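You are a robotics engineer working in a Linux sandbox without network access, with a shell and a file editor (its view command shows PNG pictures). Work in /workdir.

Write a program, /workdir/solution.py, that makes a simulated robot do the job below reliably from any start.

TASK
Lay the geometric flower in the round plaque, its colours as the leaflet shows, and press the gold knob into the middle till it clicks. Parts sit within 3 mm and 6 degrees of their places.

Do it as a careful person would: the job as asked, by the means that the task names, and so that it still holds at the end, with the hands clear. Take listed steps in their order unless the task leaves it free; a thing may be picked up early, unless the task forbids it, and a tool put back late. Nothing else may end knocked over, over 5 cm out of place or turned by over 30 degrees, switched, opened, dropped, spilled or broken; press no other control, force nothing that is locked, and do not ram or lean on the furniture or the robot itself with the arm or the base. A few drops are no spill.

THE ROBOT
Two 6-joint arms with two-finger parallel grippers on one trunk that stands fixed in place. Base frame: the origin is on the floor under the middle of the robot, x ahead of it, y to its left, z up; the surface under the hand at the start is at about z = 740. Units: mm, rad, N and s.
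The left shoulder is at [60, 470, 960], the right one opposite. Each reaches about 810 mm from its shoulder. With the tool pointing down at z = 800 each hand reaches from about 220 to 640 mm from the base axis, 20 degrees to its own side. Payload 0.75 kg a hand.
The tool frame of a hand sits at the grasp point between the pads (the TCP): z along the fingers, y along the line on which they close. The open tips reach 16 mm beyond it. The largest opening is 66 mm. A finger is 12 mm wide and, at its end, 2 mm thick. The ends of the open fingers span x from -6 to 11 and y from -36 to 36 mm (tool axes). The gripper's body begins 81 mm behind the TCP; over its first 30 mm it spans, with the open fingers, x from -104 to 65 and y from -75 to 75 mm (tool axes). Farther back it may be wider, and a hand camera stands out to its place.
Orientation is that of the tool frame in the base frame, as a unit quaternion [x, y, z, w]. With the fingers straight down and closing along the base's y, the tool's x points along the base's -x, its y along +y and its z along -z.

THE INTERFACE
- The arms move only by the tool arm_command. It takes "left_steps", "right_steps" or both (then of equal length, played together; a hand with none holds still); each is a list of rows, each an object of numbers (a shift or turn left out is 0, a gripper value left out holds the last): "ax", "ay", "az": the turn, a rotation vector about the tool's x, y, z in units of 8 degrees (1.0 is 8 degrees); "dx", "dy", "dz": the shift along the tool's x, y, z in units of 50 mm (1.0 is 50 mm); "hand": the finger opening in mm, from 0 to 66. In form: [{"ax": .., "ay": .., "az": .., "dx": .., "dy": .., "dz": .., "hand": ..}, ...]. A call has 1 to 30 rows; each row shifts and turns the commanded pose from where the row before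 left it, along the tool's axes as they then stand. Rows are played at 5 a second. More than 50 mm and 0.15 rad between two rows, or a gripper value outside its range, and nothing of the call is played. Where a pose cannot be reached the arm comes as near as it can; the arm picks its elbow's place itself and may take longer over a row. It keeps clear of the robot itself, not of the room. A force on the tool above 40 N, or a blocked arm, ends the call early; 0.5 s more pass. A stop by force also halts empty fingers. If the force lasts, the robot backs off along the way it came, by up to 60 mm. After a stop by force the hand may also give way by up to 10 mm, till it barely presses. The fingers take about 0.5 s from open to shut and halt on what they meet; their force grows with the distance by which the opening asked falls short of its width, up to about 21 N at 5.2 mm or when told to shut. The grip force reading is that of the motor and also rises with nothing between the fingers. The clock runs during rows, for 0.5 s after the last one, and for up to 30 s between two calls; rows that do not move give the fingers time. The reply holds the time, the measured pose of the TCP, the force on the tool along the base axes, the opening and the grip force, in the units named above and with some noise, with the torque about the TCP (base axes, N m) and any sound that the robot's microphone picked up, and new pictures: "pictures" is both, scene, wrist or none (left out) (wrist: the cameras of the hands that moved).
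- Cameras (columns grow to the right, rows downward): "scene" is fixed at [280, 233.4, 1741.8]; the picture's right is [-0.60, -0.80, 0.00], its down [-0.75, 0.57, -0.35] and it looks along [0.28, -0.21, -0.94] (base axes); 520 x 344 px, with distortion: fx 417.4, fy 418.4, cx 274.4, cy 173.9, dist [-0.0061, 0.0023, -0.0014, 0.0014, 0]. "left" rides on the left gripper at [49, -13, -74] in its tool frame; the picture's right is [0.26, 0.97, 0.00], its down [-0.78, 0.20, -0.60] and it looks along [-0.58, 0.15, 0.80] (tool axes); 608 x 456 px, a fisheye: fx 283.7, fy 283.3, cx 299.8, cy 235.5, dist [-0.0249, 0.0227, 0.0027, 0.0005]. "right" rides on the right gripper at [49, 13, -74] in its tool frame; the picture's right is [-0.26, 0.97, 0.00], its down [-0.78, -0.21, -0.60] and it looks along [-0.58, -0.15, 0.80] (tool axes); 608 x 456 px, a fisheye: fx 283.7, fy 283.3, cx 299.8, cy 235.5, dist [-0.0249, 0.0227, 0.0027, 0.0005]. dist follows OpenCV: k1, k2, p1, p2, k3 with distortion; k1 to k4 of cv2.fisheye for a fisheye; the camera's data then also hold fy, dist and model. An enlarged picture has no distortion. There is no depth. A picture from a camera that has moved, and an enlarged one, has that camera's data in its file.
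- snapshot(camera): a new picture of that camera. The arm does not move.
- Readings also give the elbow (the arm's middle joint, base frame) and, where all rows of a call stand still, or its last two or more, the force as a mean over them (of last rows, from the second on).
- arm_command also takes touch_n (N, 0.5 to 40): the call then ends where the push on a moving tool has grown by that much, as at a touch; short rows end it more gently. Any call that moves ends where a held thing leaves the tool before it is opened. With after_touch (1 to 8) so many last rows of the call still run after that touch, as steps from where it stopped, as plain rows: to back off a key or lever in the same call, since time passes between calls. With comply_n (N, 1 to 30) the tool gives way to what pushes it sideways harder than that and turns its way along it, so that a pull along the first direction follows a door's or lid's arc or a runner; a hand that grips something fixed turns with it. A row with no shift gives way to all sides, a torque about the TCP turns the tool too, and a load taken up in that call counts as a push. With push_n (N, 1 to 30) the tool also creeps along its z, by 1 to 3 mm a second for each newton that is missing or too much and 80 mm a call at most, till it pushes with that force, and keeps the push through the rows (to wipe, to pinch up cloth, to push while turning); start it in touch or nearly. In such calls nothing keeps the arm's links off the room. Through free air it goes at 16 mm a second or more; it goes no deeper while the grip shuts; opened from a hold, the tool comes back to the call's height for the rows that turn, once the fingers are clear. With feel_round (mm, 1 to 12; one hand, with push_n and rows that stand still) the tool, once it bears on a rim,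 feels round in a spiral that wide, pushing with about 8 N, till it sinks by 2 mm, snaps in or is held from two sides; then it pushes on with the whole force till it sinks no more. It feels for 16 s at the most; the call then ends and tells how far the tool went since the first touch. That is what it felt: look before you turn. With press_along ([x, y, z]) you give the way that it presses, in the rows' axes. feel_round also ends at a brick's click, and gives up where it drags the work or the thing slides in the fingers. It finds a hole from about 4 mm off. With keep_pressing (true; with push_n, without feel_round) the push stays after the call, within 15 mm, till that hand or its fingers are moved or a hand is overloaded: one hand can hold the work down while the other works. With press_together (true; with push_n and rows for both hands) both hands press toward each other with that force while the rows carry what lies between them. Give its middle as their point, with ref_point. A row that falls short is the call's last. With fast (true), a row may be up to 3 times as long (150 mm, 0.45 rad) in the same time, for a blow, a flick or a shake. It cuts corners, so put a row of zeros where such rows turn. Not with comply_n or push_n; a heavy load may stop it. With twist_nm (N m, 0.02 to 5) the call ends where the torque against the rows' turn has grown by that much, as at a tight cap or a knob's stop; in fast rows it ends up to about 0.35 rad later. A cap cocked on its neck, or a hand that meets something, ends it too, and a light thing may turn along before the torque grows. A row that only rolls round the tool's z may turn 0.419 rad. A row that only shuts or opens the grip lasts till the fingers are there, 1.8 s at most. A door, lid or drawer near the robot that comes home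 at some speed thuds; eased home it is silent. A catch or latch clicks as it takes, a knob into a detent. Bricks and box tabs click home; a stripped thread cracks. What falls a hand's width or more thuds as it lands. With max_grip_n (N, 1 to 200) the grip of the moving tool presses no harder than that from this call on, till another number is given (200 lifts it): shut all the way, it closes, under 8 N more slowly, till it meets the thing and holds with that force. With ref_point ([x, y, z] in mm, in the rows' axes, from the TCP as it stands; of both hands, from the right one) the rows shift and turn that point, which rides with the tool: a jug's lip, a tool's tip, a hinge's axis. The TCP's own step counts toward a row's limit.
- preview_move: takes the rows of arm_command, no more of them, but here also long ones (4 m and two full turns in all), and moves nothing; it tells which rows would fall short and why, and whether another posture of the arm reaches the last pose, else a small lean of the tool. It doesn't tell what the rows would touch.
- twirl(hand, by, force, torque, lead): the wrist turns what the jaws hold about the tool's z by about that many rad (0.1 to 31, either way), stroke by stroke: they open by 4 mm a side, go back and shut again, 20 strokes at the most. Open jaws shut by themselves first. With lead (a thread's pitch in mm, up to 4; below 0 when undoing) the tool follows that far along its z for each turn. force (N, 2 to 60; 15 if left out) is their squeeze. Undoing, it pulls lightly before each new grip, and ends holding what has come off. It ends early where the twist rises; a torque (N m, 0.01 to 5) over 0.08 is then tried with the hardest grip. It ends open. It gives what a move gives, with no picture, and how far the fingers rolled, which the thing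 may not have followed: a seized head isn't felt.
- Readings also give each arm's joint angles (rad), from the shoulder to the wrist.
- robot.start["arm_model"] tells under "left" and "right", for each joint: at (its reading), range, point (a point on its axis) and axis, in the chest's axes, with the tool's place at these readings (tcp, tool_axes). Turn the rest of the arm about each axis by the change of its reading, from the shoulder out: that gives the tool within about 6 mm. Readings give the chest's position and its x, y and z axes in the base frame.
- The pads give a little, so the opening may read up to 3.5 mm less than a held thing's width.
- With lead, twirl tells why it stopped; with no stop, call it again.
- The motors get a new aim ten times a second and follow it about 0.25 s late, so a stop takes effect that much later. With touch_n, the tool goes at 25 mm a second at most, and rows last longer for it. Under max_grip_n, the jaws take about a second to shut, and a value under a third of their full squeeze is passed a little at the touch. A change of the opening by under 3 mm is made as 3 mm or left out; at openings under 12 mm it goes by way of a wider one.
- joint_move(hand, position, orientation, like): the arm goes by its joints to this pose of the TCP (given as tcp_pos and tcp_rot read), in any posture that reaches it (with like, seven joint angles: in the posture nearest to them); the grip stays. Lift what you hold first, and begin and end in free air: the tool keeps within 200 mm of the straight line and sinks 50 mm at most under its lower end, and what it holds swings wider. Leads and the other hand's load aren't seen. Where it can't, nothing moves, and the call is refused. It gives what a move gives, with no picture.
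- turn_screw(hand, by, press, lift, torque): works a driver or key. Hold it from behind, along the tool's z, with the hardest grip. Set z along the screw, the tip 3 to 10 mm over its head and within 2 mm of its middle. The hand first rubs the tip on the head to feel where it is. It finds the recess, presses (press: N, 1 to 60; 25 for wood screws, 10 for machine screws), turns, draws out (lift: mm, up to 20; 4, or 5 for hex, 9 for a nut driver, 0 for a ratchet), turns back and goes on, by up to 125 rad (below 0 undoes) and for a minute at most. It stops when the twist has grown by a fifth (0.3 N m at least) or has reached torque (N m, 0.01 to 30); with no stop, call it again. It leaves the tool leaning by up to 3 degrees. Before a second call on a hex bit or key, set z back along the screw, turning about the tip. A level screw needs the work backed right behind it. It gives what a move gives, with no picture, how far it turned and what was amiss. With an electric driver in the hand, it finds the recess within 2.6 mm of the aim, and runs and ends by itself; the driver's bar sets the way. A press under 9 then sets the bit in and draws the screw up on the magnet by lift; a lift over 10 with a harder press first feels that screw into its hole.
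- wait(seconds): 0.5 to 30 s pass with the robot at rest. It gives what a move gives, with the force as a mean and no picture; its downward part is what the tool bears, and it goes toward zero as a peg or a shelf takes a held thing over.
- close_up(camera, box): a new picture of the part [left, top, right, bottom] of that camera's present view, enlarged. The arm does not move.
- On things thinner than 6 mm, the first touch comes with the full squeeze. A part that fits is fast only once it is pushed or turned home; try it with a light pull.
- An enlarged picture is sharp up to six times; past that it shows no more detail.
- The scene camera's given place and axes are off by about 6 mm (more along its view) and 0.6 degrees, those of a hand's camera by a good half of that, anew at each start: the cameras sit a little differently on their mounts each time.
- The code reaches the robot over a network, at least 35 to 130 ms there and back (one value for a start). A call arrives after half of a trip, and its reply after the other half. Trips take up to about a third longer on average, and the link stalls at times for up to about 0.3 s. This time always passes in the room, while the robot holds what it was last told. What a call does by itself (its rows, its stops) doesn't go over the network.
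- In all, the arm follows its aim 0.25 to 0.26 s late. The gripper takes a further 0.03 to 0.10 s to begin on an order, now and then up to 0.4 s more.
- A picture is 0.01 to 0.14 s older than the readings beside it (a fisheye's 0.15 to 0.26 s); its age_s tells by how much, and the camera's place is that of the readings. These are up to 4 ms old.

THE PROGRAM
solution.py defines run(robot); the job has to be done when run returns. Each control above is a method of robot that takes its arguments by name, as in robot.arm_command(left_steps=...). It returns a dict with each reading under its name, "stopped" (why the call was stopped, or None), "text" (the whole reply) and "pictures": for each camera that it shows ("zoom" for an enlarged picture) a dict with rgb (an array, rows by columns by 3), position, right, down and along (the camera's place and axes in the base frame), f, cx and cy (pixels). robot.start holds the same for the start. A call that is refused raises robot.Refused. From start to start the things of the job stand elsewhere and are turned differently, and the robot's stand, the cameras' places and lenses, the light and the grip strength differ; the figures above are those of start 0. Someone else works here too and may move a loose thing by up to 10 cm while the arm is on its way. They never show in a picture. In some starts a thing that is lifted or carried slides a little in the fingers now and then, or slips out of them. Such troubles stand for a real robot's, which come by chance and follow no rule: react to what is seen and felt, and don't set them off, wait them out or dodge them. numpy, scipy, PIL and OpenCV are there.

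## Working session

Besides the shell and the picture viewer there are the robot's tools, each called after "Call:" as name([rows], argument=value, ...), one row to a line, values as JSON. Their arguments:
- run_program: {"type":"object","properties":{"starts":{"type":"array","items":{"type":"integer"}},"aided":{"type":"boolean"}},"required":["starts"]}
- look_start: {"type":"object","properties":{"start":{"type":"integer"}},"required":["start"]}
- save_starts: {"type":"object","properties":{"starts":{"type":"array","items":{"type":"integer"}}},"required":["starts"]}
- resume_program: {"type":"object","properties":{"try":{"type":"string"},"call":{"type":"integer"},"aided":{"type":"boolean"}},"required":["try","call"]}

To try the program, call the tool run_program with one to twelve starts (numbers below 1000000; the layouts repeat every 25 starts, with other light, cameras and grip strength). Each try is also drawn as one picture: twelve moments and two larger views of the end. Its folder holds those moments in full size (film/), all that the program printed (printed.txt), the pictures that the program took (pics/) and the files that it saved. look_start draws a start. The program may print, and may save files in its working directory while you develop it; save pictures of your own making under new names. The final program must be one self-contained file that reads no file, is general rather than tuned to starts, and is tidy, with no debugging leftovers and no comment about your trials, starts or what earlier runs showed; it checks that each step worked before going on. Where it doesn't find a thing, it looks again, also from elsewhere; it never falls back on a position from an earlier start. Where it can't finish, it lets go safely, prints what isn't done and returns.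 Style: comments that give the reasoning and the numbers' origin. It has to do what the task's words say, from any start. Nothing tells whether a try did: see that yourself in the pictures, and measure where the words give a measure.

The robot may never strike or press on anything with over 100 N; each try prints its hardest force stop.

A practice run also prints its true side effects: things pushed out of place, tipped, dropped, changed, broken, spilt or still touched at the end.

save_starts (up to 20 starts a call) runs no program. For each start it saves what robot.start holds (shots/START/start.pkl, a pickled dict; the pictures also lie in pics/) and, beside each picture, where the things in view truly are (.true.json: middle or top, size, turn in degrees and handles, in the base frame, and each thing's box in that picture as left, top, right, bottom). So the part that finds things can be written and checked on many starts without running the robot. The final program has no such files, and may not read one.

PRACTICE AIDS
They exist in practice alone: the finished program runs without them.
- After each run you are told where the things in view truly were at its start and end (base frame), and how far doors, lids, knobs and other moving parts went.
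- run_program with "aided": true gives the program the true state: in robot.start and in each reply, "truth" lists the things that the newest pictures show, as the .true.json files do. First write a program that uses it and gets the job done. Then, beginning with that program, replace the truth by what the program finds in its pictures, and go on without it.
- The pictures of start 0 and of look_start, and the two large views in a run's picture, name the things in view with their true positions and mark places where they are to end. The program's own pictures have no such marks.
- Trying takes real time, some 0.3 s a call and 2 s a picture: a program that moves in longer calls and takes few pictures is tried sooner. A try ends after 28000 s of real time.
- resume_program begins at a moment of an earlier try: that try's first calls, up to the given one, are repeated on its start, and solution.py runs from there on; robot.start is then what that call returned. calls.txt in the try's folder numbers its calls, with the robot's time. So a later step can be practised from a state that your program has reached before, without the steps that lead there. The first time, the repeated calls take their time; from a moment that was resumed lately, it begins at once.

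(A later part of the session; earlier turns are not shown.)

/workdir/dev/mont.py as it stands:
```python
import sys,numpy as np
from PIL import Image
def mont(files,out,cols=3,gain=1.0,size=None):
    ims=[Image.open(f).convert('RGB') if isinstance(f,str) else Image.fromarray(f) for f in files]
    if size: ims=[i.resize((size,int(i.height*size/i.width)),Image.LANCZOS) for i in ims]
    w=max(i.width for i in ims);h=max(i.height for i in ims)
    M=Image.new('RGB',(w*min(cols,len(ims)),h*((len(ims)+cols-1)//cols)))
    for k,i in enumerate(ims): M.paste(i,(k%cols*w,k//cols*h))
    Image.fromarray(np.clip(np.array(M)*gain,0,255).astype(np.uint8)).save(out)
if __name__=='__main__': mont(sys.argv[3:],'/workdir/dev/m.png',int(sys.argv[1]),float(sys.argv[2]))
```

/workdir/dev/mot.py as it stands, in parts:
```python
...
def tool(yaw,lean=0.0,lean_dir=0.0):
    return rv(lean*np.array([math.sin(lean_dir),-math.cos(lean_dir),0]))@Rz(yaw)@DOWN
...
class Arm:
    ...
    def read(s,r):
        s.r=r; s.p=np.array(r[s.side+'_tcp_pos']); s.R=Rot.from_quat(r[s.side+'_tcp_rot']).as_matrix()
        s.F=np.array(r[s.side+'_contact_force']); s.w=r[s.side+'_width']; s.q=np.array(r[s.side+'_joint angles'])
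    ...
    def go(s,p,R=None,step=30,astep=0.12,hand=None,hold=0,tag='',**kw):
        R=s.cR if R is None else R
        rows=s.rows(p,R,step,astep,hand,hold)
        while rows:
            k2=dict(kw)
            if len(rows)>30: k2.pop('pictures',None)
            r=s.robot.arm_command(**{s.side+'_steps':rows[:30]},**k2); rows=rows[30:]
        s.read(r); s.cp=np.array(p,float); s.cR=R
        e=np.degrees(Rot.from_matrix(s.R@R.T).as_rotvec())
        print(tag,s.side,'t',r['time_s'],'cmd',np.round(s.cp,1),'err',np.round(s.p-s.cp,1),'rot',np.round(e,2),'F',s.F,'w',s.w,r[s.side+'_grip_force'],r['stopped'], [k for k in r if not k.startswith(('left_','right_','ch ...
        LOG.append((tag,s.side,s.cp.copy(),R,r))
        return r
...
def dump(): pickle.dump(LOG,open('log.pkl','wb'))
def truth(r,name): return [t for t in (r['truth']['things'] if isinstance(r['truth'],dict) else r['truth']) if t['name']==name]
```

View /workdir/dev/m.png

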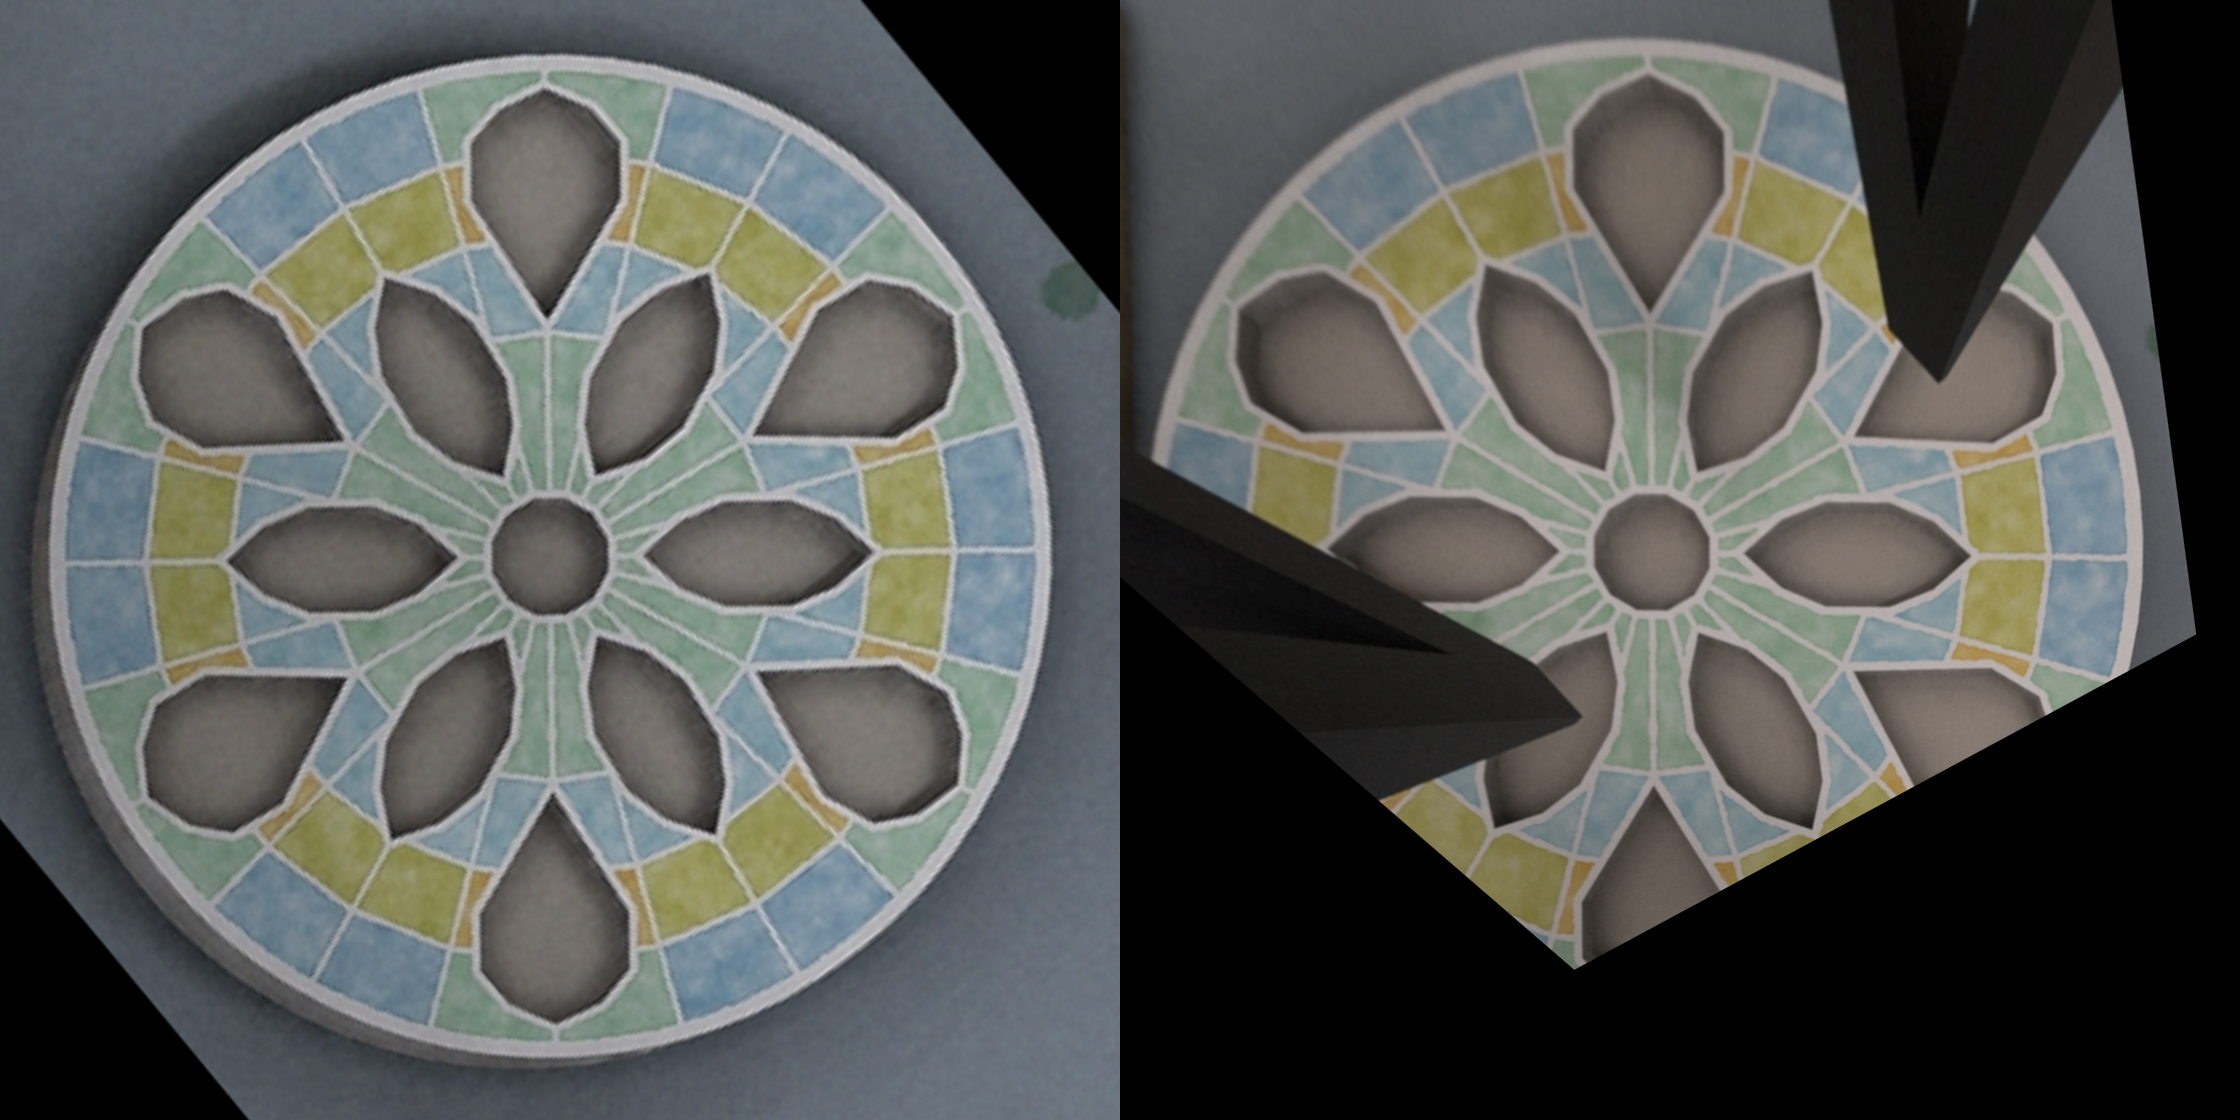

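```bash
cd /workdir; python3 - <<'E'
s=open('dev/mot.py').read()
s=s.replace("not k.startswith(('left_','right_','chest'))","not k.startswith(('left','right','chest'))")
s=s.replace("s.read(r); s.cp=np.array(p,float); s.cR=R","s.read(r); s.cp=np.array(p,float); s.cR=R\n        if r['stopped']: print('   STOP',r['stopped'],s.p); s.cp=s.p.copy(); s.cR=s.R.copy()")
open('dev/mot.py','w').write(s)
E
cat > dev/e2.py <<'E'
def run(robot):
    L=Arm(robot,'left'); R=Arm(robot,'right')
    try:
        T=tool(0)
        for name,xy in (('table',[350,-100]),('top',[420,-100]),('pocket',[414,-47])):
            R.go([*xy,800],T,hand=0,tag=name)
            r=R.go([*xy,740],T,step=5,touch_n=5,tag='touch',pictures='wrist'); print(r['text'] if name=='table' else '')
            for i in range(2): R.go(R.cp,tag='still',hold=2)
            if name!='pocket': R.go([*xy,800],T,tag='up')
        z=R.p[2]+2
        r=R.go([414,-47,z],T,tag='lift')
        for x in (400,380,360,330,300):
            r=R.go([x,-47,z],T,step=5,tag='drag',pictures='both'); print(truth(r,'round plaque'))
        R.go([302,-47,850],T,tag='up',pictures='both')
    finally: dump()
E
cat dev/cam.py dev/mot.py dev/e2.py > solution.py
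```

```text
(no output)
```

Call:
run_program(starts=[1], aided=true)

```text
start 1: the program ran to its end; ended at 31 s after 21 calls; force stops 0; side effects: none; picture: runs/005_start1/film.png
truly, at the start (base frame, mm): round plaque middle [508.0, -46.0, 751.0], turned -89.0 degrees; yellow petal middle [475.0, 295.0, 754.0], turned -152.0 degrees; teal petal middle [478.0, 205.0, 754.0], turned -5.0 degrees; yellow petal middle [638.0, 180.0, 754.0], turned -151.0 degrees; teal petal middle [478.0, 141.0, 754.0], turned 3.0 degrees; yellow petal middle [549.0, 199.0, 754.0], turned -42.0 degrees; teal petal middle [563.0, 284.0, 754.0], turned 147.0 degrees; blue petal middle [469.0, -250.0, 754.0], turned 26.0 degrees; green petal middle [441.0, -377.0, 753.0], turned 85.0 degrees; blue petal middle [594.0, -239.0, 754.0], turned -5.0 degrees; green petal middle [541.0, -398.0, 754.0], turned 44.0 degrees; blue petal middle [587.0, -307.0, 754.0], turned -108.0 degrees; green petal middle [674.0, -338.0, 754.0], turned -133.0 degrees; gold knob middle [639.0, 257.0, 756.0], turned -69.0 degrees; wide petal board middle [557.0, -306.0, 743.0], turned -87.0 degrees
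truly, at the end (base frame, mm): round plaque middle [441.0, -61.0, 751.0], turned -84.0 degrees; yellow petal middle [475.0, 295.0, 754.0], turned -152.0 degrees; teal petal middle [478.0, 205.0, 754.0], turned -5.0 degrees; yellow petal middle [638.0, 180.0, 754.0], turned -151.0 degrees; teal petal middle [478.0, 141.0, 754.0], turned 3.0 degrees; yellow petal middle [549.0, 199.0, 754.0], turned -42.0 degrees; teal petal middle [563.0, 284.0, 754.0], turned 147.0 degrees; blue petal middle [469.0, -250.0, 754.0], turned 26.0 degrees; green petal middle [441.0, -377.0, 753.0], turned 85.0 degrees; blue petal middle [594.0, -239.0, 754.0], turned -5.0 degrees; green petal middle [541.0, -398.0, 754.0], turned 44.0 degrees; blue petal middle [587.0, -307.0, 754.0], turned -108.0 degrees; green petal middle [674.0, -338.0, 754.0], turned -133.0 degrees; gold knob middle [639.0, 257.0, 756.0], turned -69.0 degrees; wide petal board middle [557.0, -306.0, 743.0], turned -87.0 degrees; slim petal board middle [548.0, 205.0, 743.0], turned -90.0 degrees
 0.3 -2.5] w 0.0 25.5 None []
pocket right t 16.6 cmd [414. -47. 800.] err [-1.7  0.4  3.2] rot [0.34 0.   0.8 ] F [-4.7 -5.7  0.1] w 0.0 25.0 None []
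   STOP stopped in row 9 (right hand): the force on the tool changed by as much as was asked; the commanded pose now lies on the row's line, as far along as the tool got [414.7 -43.9 772. ]
touch right t 19.1 cmd [414.7 -43.9 772. ] err [0. 0. 0.] rot [ 0.46 -0.34  0.57] F [-1.  -0.8 -0.4] w 0.0 25.7 stopped in row 9 (right hand): the force on the tool changed by as much as was asked; the commanded pose now lies on the row's line, as far along as the tool got ['stopped in row 9 (right hand)']

still right t 20.4 cmd [414.7 -43.9 772. ] err [-0.6 -1.1  0.1] rot [-0.23  0.23 -0.46] F [1.3 2.5 1. ] w 0.0 25.6 None []
still right t 21.6 cmd [414.7 -43.9 772. ] err [-0.7 -1.2  0.1] rot [-0.23  0.23 -0.46] F [1.3 1.2 0.4] w 0.0 25.6 None []
lift right t 22.4 cmd [414.  -47.  774.1] err [-1.3  0.  -2.1] rot [-0.23  0.34 -0.23] F [ 1.5  2.  -0.5] w 0.0 25.3 None []
drag right t 23.6 cmd [400.  -47.  774.1] err [ 6.6 -4.9 -2.1] rot [-0.46  0.23 -1.03] F [ 8.3  8.3 -0.1] w 0.0 25.4 None []
[{'name': 'round plaque', 'centre': [508.0, -46.0, 751.0], 'size': [248.0, 248.0, 22.0], 'yaw': -89.0, 'tilt': 0, 'foot_top_z': [740.0, 762.0]}]
drag right t 25.0 cmd [380.  -47.  774.1] err [19.4 -9.7  0.3] rot [ 0.11 -0.69 -2.29] F [14.   9.9 -0.6] w 0.0 26.1 None []
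[{'name': 'round plaque', 'centre': [503.0, -49.0, 751.0], 'size': [248.0, 248.0, 22.0], 'yaw': -88.0, 'tilt': 0, 'foot_top_z': [740.0, 762.0]}]
drag right t 26.4 cmd [360.  -47.  774.1] err [ 25.7 -13.9   0.7] rot [-0.11 -1.03 -2.75] F [15.1  8.8 -0.4] w 0.0 25.7 None []
[{'name': 'round plaque', 'centre': [491.0, -53.0, 751.0], 'size': [248.0, 248.0, 22.0], 'yaw': -86.0, 'tilt': 0, 'foot_top_z': [740.0, 762.0]}]
drag right t 28.2 cmd [330.  -47.  774.1] err [ 32.5 -17.4   1.7] rot [-0.23 -1.26 -3.44] F [13.9  4.9 -0.8] w 0.0 25.6 None []
[{'name': 'round plaque', 'centre': [471.0, -59.0, 751.0], 'size': [248.0, 248.0, 22.0], 'yaw': -84.0, 'tilt': 0, 'foot_top_z': [740.0, 762.0]}]
drag right t 30.1 cmd [300.  -47.  774.1] err [ 39.  -19.8   1.2] rot [-0.57 -1.49 -4.01] F [14.7  4.3 -3. ] w 0.0 25.3 None []
[{'name': 'round plaque', 'centre': [448.0, -62.0, 751.0], 'size': [248.0, 248.0, 22.0], 'yaw': -84.0, 'tilt': 0, 'foot_top_z': [740.0, 762.0]}]
up right t 31.3 cmd [302. -47. 850.] err [-2.7 -5.3 -9.7] rot [-1.72  0.57 -0.34] F [-0.2 -0.9 -3.1] w 0.0 25.8 None []
```

```bash
cd /workdir; cut -c1-250 runs/005_start1/printed.txt | grep -v "^left_\|^chest"
```

```text
table right t 2.6 cmd [ 350. -100.  800.] err [ 0.7 -4.5  0.8] rot [-0.57  0.34  0.  ] F [-1.9 -3.5  1.1] w 0.0 25.5 None []
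   STOP stopped in row 12 (right hand): the force on the tool changed by as much as was asked; the commanded pose now lies on the row's line, as far along as the tool got [ 351.2 -100.9  755.8]
touch right t 5.5 cmd [ 351.2 -100.9  755.8] err [0. 0. 0.] rot [-0.34  0.   -0.11] F [-1.1 -1.1  2.2] w 0.0 25.9 stopped in row 12 (right hand): the force on the tool changed by as much as was asked; the commanded pose now lies on the row's line, as
time_s: 5.5
right_tcp_pos: [351.2, -100.9, 755.8]
right_tcp_rot: [0.001, 1.0, -0.003, 0.0]
right_contact_force: [-1.1, -1.1, 2.2]
right_wrist_torque: [0.11, -0.05, -0.04]
right_width: 0.0
right_grip_force: 25.9
right_joint angles: [0.904, 0.712, 0.0, 1.555, -0.003, 0.88, 0.906]
right_elbow: [208.9, -280.1, 1148.1]
right joints allow a turn about the tool's z of: [2.094, -3.84]
stopped in row 12 (right hand): the force on the tool changed by as much as was asked; the commanded pose now lies on the row's line, as far along as the tool got
still right t 6.7 cmd [ 351.2 -100.9  755.8] err [0. 0. 0.] rot [0. 0. 0.] F [-1.2 -0.2 -1.1] w 0.0 25.0 None []
still right t 8.0 cmd [ 351.2 -100.9  755.8] err [0.  0.  0.1] rot [0. 0. 0.] F [-0.2 -0.1 -0.4] w 0.0 25.5 None []
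up right t 9.0 cmd [ 350. -100.  800.] err [-0.6 -2.3 -8.1] rot [-0.57  0.34 -0.11] F [ 2.2  2.6 -2.4] w 0.0 25.8 None []
top right t 10.2 cmd [ 420. -100.  800.] err [-1.9 -1.4  1.7] rot [ 0.    0.   -0.11] F [-4.9 -2.7  1.5] w 0.0 25.7 None []
   STOP stopped in row 8 (right hand): the force on the tool changed by as much as was asked; the commanded pose now lies on the row's line, as far along as the tool got [ 419.4 -100.5  777.9]
touch right t 12.3 cmd [ 419.4 -100.5  777.9] err [0. 0. 0.] rot [-0.11  0.11 -0.11] F [-2.3 -1.4  1.1] w 0.0 25.3 stopped in row 8 (right hand): the force on the tool changed by as much as was asked; the commanded pose now lies on the row's line, as

still right t 13.6 cmd [ 419.4 -100.5  777.9] err [0.  0.1 0.1] rot [0. 0. 0.] F [-2.5 -2.5  0.5] w 0.0 25.4 None []
still right t 14.8 cmd [ 419.4 -100.5  777.9] err [0.1 0.2 0.1] rot [0. 0. 0.] F [-3.  -2.7 -0.1] w 0.0 25.7 None []
up right t 15.6 cmd [ 420. -100.  800.] err [ -3.3  -2.3 -12.3] rot [-0.92  1.03  0.11] F [ 1.6  0.3 -2.5] w 0.0 25.5 None []
pocket right t 16.6 cmd [414. -47. 800.] err [-1.7  0.4  3.2] rot [0.34 0.   0.8 ] F [-4.7 -5.7  0.1] w 0.0 25.0 None []
   STOP stopped in row 9 (right hand): the force on the tool changed by as much as was asked; the commanded pose now lies on the row's line, as far along as the tool got [414.7 -43.9 772. ]
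touch right t 19.1 cmd [414.7 -43.9 772. ] err [0. 0. 0.] rot [ 0.46 -0.34  0.57] F [-1.  -0.8 -0.4] w 0.0 25.7 stopped in row 9 (right hand): the force on the tool changed by as much as was asked; the commanded pose now lies on the row's line, as fa

still right t 20.4 cmd [414.7 -43.9 772. ] err [-0.6 -1.1  0.1] rot [-0.23  0.23 -0.46] F [1.3 2.5 1. ] w 0.0 25.6 None []
still right t 21.6 cmd [414.7 -43.9 772. ] err [-0.7 -1.2  0.1] rot [-0.23  0.23 -0.46] F [1.3 1.2 0.4] w 0.0 25.6 None []
lift right t 22.4 cmd [414.  -47.  774.1] err [-1.3  0.  -2.1] rot [-0.23  0.34 -0.23] F [ 1.5  2.  -0.5] w 0.0 25.3 None []
drag right t 23.6 cmd [400.  -47.  774.1] err [ 6.6 -4.9 -2.1] rot [-0.46  0.23 -1.03] F [ 8.3  8.3 -0.1] w 0.0 25.4 None []
[{'name': 'round plaque', 'centre': [508.0, -46.0, 751.0], 'size': [248.0, 248.0, 22.0], 'yaw': -89.0, 'tilt': 0, 'foot_top_z': [740.0, 762.0]}]
drag right t 25.0 cmd [380.  -47.  774.1] err [19.4 -9.7  0.3] rot [ 0.11 -0.69 -2.29] F [14.   9.9 -0.6] w 0.0 26.1 None []
[{'name': 'round plaque', 'centre': [503.0, -49.0, 751.0], 'size': [248.0, 248.0, 22.0], 'yaw': -88.0, 'tilt': 0, 'foot_top_z': [740.0, 762.0]}]
drag right t 26.4 cmd [360.  -47.  774.1] err [ 25.7 -13.9   0.7] rot [-0.11 -1.03 -2.75] F [15.1  8.8 -0.4] w 0.0 25.7 None []
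[{'name': 'round plaque', 'centre': [491.0, -53.0, 751.0], 'size': [248.0, 248.0, 22.0], 'yaw': -86.0, 'tilt': 0, 'foot_top_z': [740.0, 762.0]}]
drag right t 28.2 cmd [330.  -47.  774.1] err [ 32.5 -17.4   1.7] rot [-0.23 -1.26 -3.44] F [13.9  4.9 -0.8] w 0.0 25.6 None []
[{'name': 'round plaque', 'centre': [471.0, -59.0, 751.0], 'size': [248.0, 248.0, 22.0], 'yaw': -84.0, 'tilt': 0, 'foot_top_z': [740.0, 762.0]}]
drag right t 30.1 cmd [300.  -47.  774.1] err [ 39.  -19.8   1.2] rot [-0.57 -1.49 -4.01] F [14.7  4.3 -3. ] w 0.0 25.3 None []
[{'name': 'round plaque', 'centre': [448.0, -62.0, 751.0], 'size': [248.0, 248.0, 22.0], 'yaw': -84.0, 'tilt': 0, 'foot_top_z': [740.0, 762.0]}]
up right t 31.3 cmd [302. -47. 850.] err [-2.7 -5.3 -9.7] rot [-1.72  0.57 -0.34] F [-0.2 -0.9 -3.1] w 0.0 25.8 None []
```

```bash
cd /workdir; cat > dev/e3.py <<'E'
def run(robot):
    L=Arm(robot,'left'); R=Arm(robot,'right')
    rng=np.random.default_rng(1)
    try:
        L.go([300,500,950],tool(0),tag='park')
        R.go([400,-100,900],tool(1.5),tag='side',pictures='both')
        R.go([400,-100,830],tool(2.8),tag='back',pictures='both')
        R.go([400,-100,830],tool(1.5),tag='side')
        R.go([400,-100,830],tool(0),tag='side')
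        for yaw in (0,0.8,1.57,2.4,3.0):
            for z in (775,):
                for x in (300,280,260,240,220,200):
                    rows=R.rows([x,-50,z],tool(yaw),step=1000,astep=10)
                    r=robot.preview_move(right_steps=rows); print(yaw,x,z,r['text'][:200])
        for A,sg,O in ((R,-1,L),(L,1,R)):
            O.go([300,-sg*500,950],tool(0),tag='park')
            for xy in ([380,sg*40],[460,sg*100],[330,-sg*20],[480,sg*180]):
                a0=math.atan2(xy[1]-sg*470,xy[0]-60)
                for dy in (0,-1.2,-2.4,-1.2,0,1.2,2.4,1.2):
                    A.go([*xy,rng.uniform(830,880)],tool(a0+dy,rng.uniform(0,0.25),a0),tag='cal',hold=2,pictures='wrist')
    finally: dump()
E
cat dev/cam.py dev/mot.py dev/e3.py > solution.py
```

```text
(no output)
```

Call:
run_program(starts=[13,4], aided=true)

```text
start 13: the program ran to its end; ended at 225 s after 101 calls; force stops 0; side effects: none; picture: runs/006_start13/film.png
truly, at the start (base frame, mm): round plaque middle [516.0, -12.0, 751.0], turned -94.0 degrees; yellow petal middle [399.0, 354.0, 748.0], turned -169.0 degrees; teal petal middle [478.0, 255.0, 754.0], turned -5.0 degrees; yellow petal middle [572.0, 171.0, 754.0], turned 146.0 degrees; teal petal middle [478.0, 191.0, 754.0], turned 3.0 degrees; yellow petal middle [633.0, 290.0, 754.0], turned -95.0 degrees; teal petal middle [564.0, 255.0, 754.0], turned 4.0 degrees; blue petal middle [503.0, -201.0, 754.0], turned 7.0 degrees; green petal middle [503.0, -265.0, 754.0], turned 175.0 degrees; blue petal middle [479.0, -330.0, 754.0], turned 84.0 degrees; green petal middle [664.0, -346.0, 754.0], turned 123.0 degrees; blue petal middle [580.0, -300.0, 754.0], turned 94.0 degrees; green petal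 middle [623.0, -219.0, 754.0], turned 71.0 degrees; gold knob middle [651.0, 169.0, 756.0], turned 65.0 degrees; wide petal board middle [548.0, -265.0, 743.0], turned -90.0 degrees; slim petal board middle [548.0, 255.0, 743.0], turned -90.0 degrees
truly, at the end (base frame, mm): round plaque middle [516.0, -12.0, 751.0], turned -94.0 degrees; yellow petal middle [399.0, 354.0, 748.0], turned -169.0 degrees; teal petal middle [478.0, 255.0, 754.0], turned -5.0 degrees; yellow petal middle [572.0, 171.0, 754.0], turned 146.0 degrees; teal petal middle [478.0, 191.0, 754.0], turned 3.0 degrees; yellow petal middle [633.0, 290.0, 754.0], turned -95.0 degrees; teal petal middle [564.0, 255.0, 754.0], turned 4.0 degrees; blue petal middle [503.0, -201.0, 754.0], turned 7.0 degrees; green petal middle [503.0, -265.0, 754.0], turned 175.0 degrees; blue petal middle [479.0, -330.0, 754.0], turned 84.0 degrees; green petal middle [664.0, -346.0, 754.0], turned 123.0 degrees; blue petal middle [580.0, -300.0, 754.0], turned 94.0 degrees; green petal middle [623.0, -219.0, 754.0], turned 71.0 degrees; gold knob middle [651.0, 169.0, 756.0], turned 65.0 degrees; slim petal board middle [548.0, 255.0, 743.0], turned -90.0 degrees; flower leaflet middle [805.0, 9.0, 873.0], turned -84.0 degrees
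 ] F [ 4.7 -4.2  0. ] w 66.0 0.1 None []
cal left t 164.8 cmd [460.  100.  848.8] err [-2.1  1.  -8.9] rot [0.65 1.21 0.05] F [ 4.1 -4.  -1.6] w 66.0 0.1 None []
cal left t 167.9 cmd [460.  100.  864.6] err [-1.4  1.  -5.1] rot [ 0.47  0.76 -0.09] F [ 2.3 -2.2 -0.3] w 66.0 0.1 None []
cal left t 171.1 cmd [460.  100.  849.8] err [-0.7 -0.9  3.6] rot [-0.2   0.46 -0.28] F [-3.   2.4 -0.1] w 66.0 0.0 None []
cal left t 174.3 cmd [460.  100.  843.1] err [-3.   0.2 -8.9] rot [ 0.62  1.15 -0.1 ] F [ 0.5 -0.1 -2.9] w 66.0 0.0 None []
cal left t 177.9 cmd [330.  -20.  835.3] err [1.2 1.4 4.2] rot [0.01 0.02 0.4 ] F [-2.3  4.3  1.2] w 66.0 0.0 None []
cal left t 181.1 cmd [330. -20. 849.] err [  0.3   1.8 -10. ] rot [1.06 0.8  0.49] F [ 1.2 -2.1 -2.7] w 66.0 0.1 None []
cal left t 184.2 cmd [330.  -20.  862.7] err [1.9 0.  3.5] rot [-0.21 -0.03  0.33] F [-0.6  1.2  0.4] w 66.0 0.1 None []
cal left t 187.4 cmd [330.  -20.  873.4] err [ 1.3  2.  -9.7] rot [1.27 0.75 0.05] F [ 3.5 -5.1 -0.3] w 66.0 0.0 None []
cal left t 190.8 cmd [330.  -20.  870.5] err [ 0.2 -0.5  3.8] rot [-0.04 -0.01 -0.1 ] F [-3.1  6.1  0.2] w 66.0 0.0 None []
cal left t 193.9 cmd [330.  -20.  857.2] err [ 0.2 -1.1  4.9] rot [-0.32  0.02 -0.28] F [-2.9  5.1 -0.5] w 66.0 0.0 None []
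cal left t 197.1 cmd [330.  -20.  879.8] err [ -0.8   1.3 -12.9] rot [ 1.42  0.97 -0.27] F [ 1.3 -3.2 -1.3] w 66.0 0.1 None []
cal left t 200.3 cmd [330.  -20.  842.8] err [ 1.5 -1.4  5.2] rot [-0.44  0.19  0.07] F [-2.2  2.6  0.5] w 66.0 0.1 None []
cal left t 203.1 cmd [480.  180.  842.9] err [-0.1 -0.3 -7.8] rot [0.57 1.39 0.27] F [ 5.5 -2.5 -1.6] w 66.0 0.1 None []
cal left t 206.2 cmd [480.  180.  864.9] err [ 1.3 -0.1  2.3] rot [-0.45  0.63  0.29] F [-0.9  1.   0.8] w 66.0 0.1 None []
cal left t 209.4 cmd [480.  180.  848.8] err [-0.3 -0.9 -7.9] rot [0.32 1.65 0.13] F [ 5.4 -3.1 -0.8] w 66.0 0.1 None []
cal left t 212.6 cmd [480.  180.  863.2] err [ -2.4  -0.1 -11.2] rot [ 0.38  1.84 -0.4 ] F [ 2.8 -2.2 -1.5] w 66.0 0.0 None []
cal left t 215.8 cmd [480.  180.  859.3] err [ 0.1  0.7 -9.2] rot [0.24 1.5  0.09] F [ 5.  -3.7 -1.5] w 66.0 0.2 None []
cal left t 218.9 cmd [480.  180.  866.3] err [-0.4 -1.1  1.1] rot [-0.3   0.53 -0.3 ] F [-4.3  2.9  1. ] w 66.0 0.0 None []
cal left t 222.1 cmd [480.  180.  852.4] err [ 0.6 -2.8  3. ] rot [-0.64  0.49 -0.4 ] F [-1.8  1.9  1.1] w 66.0 0.1 None []
cal left t 225.3 cmd [480.  180.  835.5] err [ 0.1 -0.4  1.7] rot [-0.56  0.64  0.04] F [-3.8  1.6  1.3] w 66.0 0.1 None []

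start 4: the program ran to its end; ended at 233 s after 101 calls; force stops 0; side effects: none; picture: runs/006_start4/film.png
truly, at the start (base frame, mm): round plaque middle [488.0, -53.0, 751.0], turned 1.0 degrees; yellow petal middle [478.0, 269.0, 754.0], turned 7.0 degrees; teal petal middle [478.0, 205.0, 754.0], turned -5.0 degrees; yellow petal middle [587.0, 310.0, 754.0], turned -110.0 degrees; teal petal middle [478.0, 141.0, 754.0], turned 3.0 degrees; yellow petal middle [569.0, 117.0, 754.0], turned -3.0 degrees; teal petal middle [551.0, 209.0, 754.0], turned -63.0 degrees; blue petal middle [503.0, -251.0, 754.0], turned 7.0 degrees; green petal middle [503.0, -315.0, 754.0], turned 175.0 degrees; blue petal middle [638.0, -247.0, 754.0], turned 44.0 degrees; green petal middle [670.0, -411.0, 753.0], turned 92.0 degrees; blue petal middle [581.0, -418.0, 754.0], turned -126.0 degrees; green petal middle [458.0, -404.0, 754.0], turned -71.0 degrees; gold knob middle [640.0, 108.0, 756.0], turned 145.0 degrees; wide petal board middle [548.0, -315.0, 743.0], turned -90.0 degrees; slim petal board middle [548.0, 205.0, 743.0], turned -90.0 degrees
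truly, at the end (base frame, mm): round plaque middle [488.0, -53.0, 751.0], turned 1.0 degrees; yellow petal middle [478.0, 269.0, 754.0], turned 7.0 degrees; teal petal middle [478.0, 205.0, 754.0], turned -5.0 degrees; yellow petal middle [587.0, 310.0, 754.0], turned -110.0 degrees; teal petal middle [478.0, 141.0, 754.0], turned 3.0 degrees; yellow petal middle [569.0, 117.0, 754.0], turned -3.0 degrees; teal petal middle [551.0, 209.0, 754.0], turned -63.0 degrees; blue petal middle [503.0, -251.0, 754.0], turned 7.0 degrees; green petal middle [503.0, -315.0, 754.0], turned 175.0 degrees; blue petal middle [638.0, -247.0, 754.0], turned 44.0 degrees; green petal middle [670.0, -411.0, 753.0], turned 92.0 degrees; blue petal middle [581.0, -418.0, 754.0], turned -126.0 degrees; green petal middle [458.0, -404.0, 754.0], turned -71.0 degrees; gold knob middle [640.0, 108.0, 756.0], turned 145.0 degrees; slim petal board middle [548.0, 205.0, 743.0], turned -90.0 degrees; wide petal board middle [548.0, -315.0, 743.0], turned -90.0 degrees
9 0.1 None []
cal left t 171.3 cmd [460.  100.  848.8] err [-1.5 -0.3 -8.4] rot [ 0.25  1.12 -0.07] F [ 3.5 -4.1 -0.4] w 65.9 0.0 None []
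cal left t 174.6 cmd [460.  100.  864.6] err [-2.1 -0.5 -5.6] rot [ 0.17  1.04 -0.23] F [ 3.1 -1.8 -0.2] w 65.9 0.1 None []
cal left t 177.9 cmd [460.  100.  849.8] err [-0.7 -1.   3.2] rot [-0.36  0.45 -0.45] F [-2.9  2.8  0.9] w 65.9 0.1 None []
cal left t 181.1 cmd [460.  100.  843.1] err [ -3.1  -0.8 -11.5] rot [0.7  1.3  0.15] F [ 5.2 -5.1 -1.7] w 65.9 0.1 None []
cal left t 184.8 cmd [330.  -20.  835.3] err [-0.1  0.   3.5] rot [0.03 0.26 0.23] F [-3.1  3.8  0.5] w 65.9 0.0 None []
cal left t 188.0 cmd [330. -20. 849.] err [ -0.7   0.8 -10.7] rot [0.97 0.73 0.24] F [ 2.7 -6.7 -0.8] w 65.9 0.1 None []
cal left t 191.3 cmd [330.  -20.  862.7] err [ 1.  -0.1  2.5] rot [-0.05  0.17  0.21] F [-2.3  4.3 -0.1] w 65.9 0.1 None []
cal left t 194.6 cmd [330.  -20.  873.4] err [ -0.4   0.8 -11.2] rot [ 1.12  1.06 -0.08] F [ 1.6 -3.1 -1.7] w 65.9 0.1 None []
cal left t 197.8 cmd [330.  -20.  870.5] err [ 0.  -0.7  3. ] rot [-0.14  0.04 -0.16] F [-2.7  5.8 -0.6] w 65.9 0.1 None []
cal left t 201.1 cmd [330.  -20.  857.2] err [-0.4 -0.8  3.2] rot [-0.22  0.25 -0.28] F [-3.9  5.4 -0.4] w 65.9 0.0 None []
cal left t 204.3 cmd [330.  -20.  879.8] err [ -1.    1.2 -13.1] rot [ 1.28  1.16 -0.02] F [ 0.7 -1.3 -2. ] w 65.9 0.0 None []
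cal left t 207.6 cmd [330.  -20.  842.8] err [ 0.3 -1.4  4.1] rot [-0.23  0.55  0.29] F [-0.8  1.   1. ] w 65.9 0.0 None []
cal left t 210.4 cmd [480.  180.  842.9] err [ -0.6   0.6 -10.5] rot [0.35 1.81 0.12] F [ 3.8 -2.9 -1.4] w 65.9 0.0 None []
cal left t 213.7 cmd [480.  180.  864.9] err [-0.1 -0.7  1.4] rot [-0.41  0.95  0.13] F [-4.2  2.7  0.2] w 65.9 0.0 None []
cal left t 216.9 cmd [480.  180.  848.8] err [-0.5 -2.7 -8.3] rot [-0.    1.39 -0.1 ] F [ 1.3 -1.8 -0.6] w 65.9 0.1 None []
cal left t 220.2 cmd [480.  180.  863.2] err [ -1.1  -1.5 -11.7] rot [ 0.1   1.63 -0.25] F [ 2.5 -2.1 -1.9] w 65.9 0.1 None []
cal left t 223.5 cmd [480.  180.  859.3] err [ -0.6  -0.4 -11.3] rot [ 0.09  1.65 -0.3 ] F [ 5.5 -2.  -1.6] w 65.9 0.0 None []
cal left t 226.7 cmd [480.  180.  866.3] err [-1.8 -1.8 -0.1] rot [-0.51  0.46 -0.52] F [-3.3  1.9  0.2] w 65.9 0.0 None []
cal left t 230.0 cmd [480.  180.  852.4] err [ 1.1 -3.2  1.8] rot [-0.73  0.56 -0.41] F [ 0.3 -0.7  2.3] w 65.9 0.1 None []
cal left t 233.2 cmd [480.  180.  835.5] err [-0.5 -2.   1.6] rot [-0.71  0.71  0.18] F [-1.1  1.5  0.9] w 65.9 0.1 None []
```

```bash
cd /workdir; ls runs; cut -c1-250 runs/006_start13/printed.txt | head -60; python3 dev/mont.py 2 1.5 $(ls runs/006_start13/pics/*.png | grep -v 000_ | grep -v left | head -4)
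```

```text
002_start1
003_start1
004_start1
005_start1
006_start13
006_start4
park left t 3.4 cmd [300. 500. 950.] err [-0.4 -3.1 -1.7] rot [-0.8   0.57  0.  ] F [ 3.2 -0.5 -0.6] w 66.0 0.1 None []
side right t 6.5 cmd [ 400. -100.  900.] err [ 0.4 -1.4  1.8] rot [-0.25 -0.07 -0.56] F [-3.7 -3.9 -0.2] w 66.0 0.1 None []
back right t 9.3 cmd [ 400. -100.  830.] err [2.2 1.2 5.8] rot [ 0.19 -0.26 -0.35] F [0.1 1.1 0.7] w 66.0 0.1 None []
side right t 12.1 cmd [ 400. -100.  830.] err [1.3 0.1 1.9] rot [ 0.07 -0.25  0.17] F [-1.4 -1.3  0.4] w 66.0 0.1 None []
side right t 15.3 cmd [ 400. -100.  830.] err [1.4 0.1 1.7] rot [ 0.   -0.34  0.23] F [1.  2.  0.1] w 66.0 0.0 None []
0 300 775 every row is in reach
0 280 775 every row is in reach
0 260 775 every row is in reach
0 240 775 every row is in reach
0 220 775 every row is in reach
0 200 775 every row is in reach
0.8 300 775 every row is in reach
0.8 280 775 every row is in reach
0.8 260 775 every row is in reach
0.8 240 775 every row is in reach
0.8 220 775 right hand would fall short: row 1 (row 1: the arm would meet the robot's body; short by 16.0 mm and 0.07 rad; no clear posture reaches the last pose from here; it does with the tool turned by [0.0, 0
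0.8 200 775 right hand would fall short: row 1 (row 1: the arm would meet the robot's body; short by 34.0 mm and 0.122 rad; no clear posture reaches the last pose from here)
1.57 300 775 every row is in reach
1.57 280 775 every row is in reach
1.57 260 775 every row is in reach
1.57 240 775 every row is in reach
1.57 220 775 right hand would fall short: row 1 (row 1: the arm would meet the robot's body; short by 18.0 mm and 0.157 rad; no clear posture reaches the last pose from here; it does with the tool turned by [-0.36
1.57 200 775 right hand would fall short: row 1 (row 1: the arm would meet the robot's body; short by 40.0 mm and 0.297 rad; no clear posture reaches the last pose from here)
2.4 300 775 every row is in reach
2.4 280 775 every row is in reach
2.4 260 775 every row is in reach
2.4 240 775 every row is in reach
2.4 220 775 right hand would fall short: row 1 (row 1: the arm would meet the robot's body; short by 18.0 mm and 0.227 rad; no clear posture reaches the last pose from here; it does with the tool turned by [-0.01
2.4 200 775 right hand would fall short: row 1 (row 1: the arm would meet the robot's body; short by 39.0 mm and 0.436 rad; no clear posture reaches the last pose from here)
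3.0 300 775 every row is in reach
3.0 280 775 every row is in reach
3.0 260 775 every row is in reach
3.0 240 775 every row is in reach
3.0 220 775 every row is in reach
3.0 200 775 right hand would fall short: row 1 (row 1: the arm would meet the robot's body; short by 27.0 mm and 0.384 rad; no clear posture reaches the last pose from here; it does with the tool turned by [-0.15
park left t 17.7 cmd [300. 500. 950.] err [-1.2 -3.1 -2.2] rot [-0.8   0.46  0.  ] F [1.9 0.1 0.3] w 66.0 0.0 None []
cal right t 20.3 cmd [380.  -40.  855.6] err [  1.8  -2.7 -10.2] rot [-1.13  0.47 -0.3 ] F [ 2.6  4.4 -2.2] w 66.0 0.0 None []
cal right t 23.4 cmd [380.  -40.  837.2] err [2.4 0.4 4.3] rot [ 0.23 -0.36  0.11] F [-0.7 -1.   1.5] w 66.0 0.2 None []
cal right t 26.6 cmd [380.  -40.  845.6] err [ 0.  -0.3  2.1] rot [-0.2  -0.63  0.47] F [-3.2 -3.6  0.2] w 66.0 0.0 None []
cal right t 29.8 cmd [380.  -40.  871.4] err [ -2.   -2.6 -14.4] rot [-1.26  0.72  0.1 ] F [ 0.9  0.9 -1.9] w 66.0 0.0 None []
cal right t 33.0 cmd [380.  -40.  857.5] err [ 1.2 -0.7  1.1] rot [ 0.09 -0.07 -0.37] F [-1.5 -1.5  0.6] w 66.0 0.0 None []
cal right t 36.2 cmd [380.  -40.  867.7] err [ -0.6  -1.  -12.5] rot [-1.37  0.51 -0.14] F [ 3.5  4.9 -1.1] w 66.0 0.0 None []
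cal right t 39.3 cmd [380.  -40.  846.5] err [ -0.4  -1.5 -10.2] rot [-1.41  0.34 -0.2 ] F [ 2.   3.9 -1.2] w 66.0 0.1 None []
cal right t 42.5 cmd [380.  -40.  845.2] err [ 0.2 -0.4  0.8] rot [-0.01 -0.46  0.38] F [-2.7 -4.4 -0.5] w 66.0 0.1 None []
cal right t 45.9 cmd [ 460.  -100.   836.7] err [ 0.1 -0.2  1.2] rot [ 0.04 -0.25  0.34] F [-2.7 -3.3  0.2] w 66.0 0.1 None []
cal right t 49.0 cmd [ 460.  -100.   840.2] err [ 0.  -0.2  0.9] rot [-0.14 -0.04  0.19] F [-3.4 -2.9  0. ] w 66.0 0.1 None []
cal right t 52.2 cmd [ 460.  -100.   867.5] err [ -2.7  -2.3 -15. ] rot [-1.18  1.42  0.29] F [ 1.2  0.9 -2.5] w 66.0 0.0 None []
cal right t 55.4 cmd [ 460.  -100.   854.3] err [ -1.3  -0.5 -11.5] rot [-0.73  0.98 -0.06] F [ 4.   3.8 -1.6] w 66.0 0.0 None []
cal right t 58.5 cmd [ 460.  -100.   878.1] err [-1.3 -1.8 -8.5] rot [-0.58  0.94 -0.43] F [ 1.   0.6 -0.8] w 66.0 0.1 None []
cal right t 61.7 cmd [ 460.  -100.   857.1] err [ 1.4 -1.2  1.2] rot [ 0.21  0.25 -0.23] F [-2.1 -1.4  0.2] w 66.0 0.1 None []
cal right t 64.9 cmd [ 460. -100.  838.] err [ -0.9   0.2 -11.6] rot [-0.89  0.94 -0.28] F [ 3.3  3.6 -0.6] w 66.0 0.1 None []
cal right t 68.1 cmd [ 460.  -100.   855.8] err [-0.4  0.1  1.9] rot [-0.25 -0.35  0.23] F [-3.3 -3.2  0.9] w 66.0 0.0 None []
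cal right t 70.7 cmd [330.   20.  861.2] err [ -0.2  -1.  -12. ] rot [-1.33  0.62 -0.15] F [ 2.4  3.  -0.7] w 66.0 0.1 None []
cal right t 73.8 cmd [330.   20.  860.7] err [  0.1  -0.5 -13.3] rot [-1.33  0.47  0.21] F [ 3.4  5.6 -1.4] w 66.0 0.1 None []
cal right t 77.0 cmd [330.  20. 832.] err [0.5 0.7 1.3] rot [-0.26 -0.49  0.09] F [-2.6 -5.1  0.9] w 66.0 0.1 None []
cal right t 80.2 cmd [330.  20. 853.] err [ 3.3 -0.8  1.8] rot [ 0.11 -0.08 -0.76] F [-2.2 -6.4 -0.1] w 66.0 0.0 None []
cal right t 83.4 cmd [330.   20.  862.1] err [  0.9  -1.1 -12.9] rot [-1.49  0.28 -0.24] F [ 2.1  6.2 -2.1] w 66.0 0.2 None []
cal right t 86.6 cmd [330.   20.  859.6] err [ 3.  -0.9  0.9] rot [-0.33 -0.05 -0.73] F [-2.8 -5.3  0.3] w 66.0 0.1 None []
cal right t 89.8 cmd [330.  20. 872.] err [  0.7  -0.7 -13.7] rot [-1.56  0.25 -0.03] F [ 1.5  3.7 -2.1] w 66.0 0.0 None []
cal right t 92.9 cmd [330.   20.  855.5] err [  1.5  -1.  -13.1] rot [-1.46  0.61 -0.27] F [ 2.5  4.4 -2.3] w 66.0 0.0 None []
```

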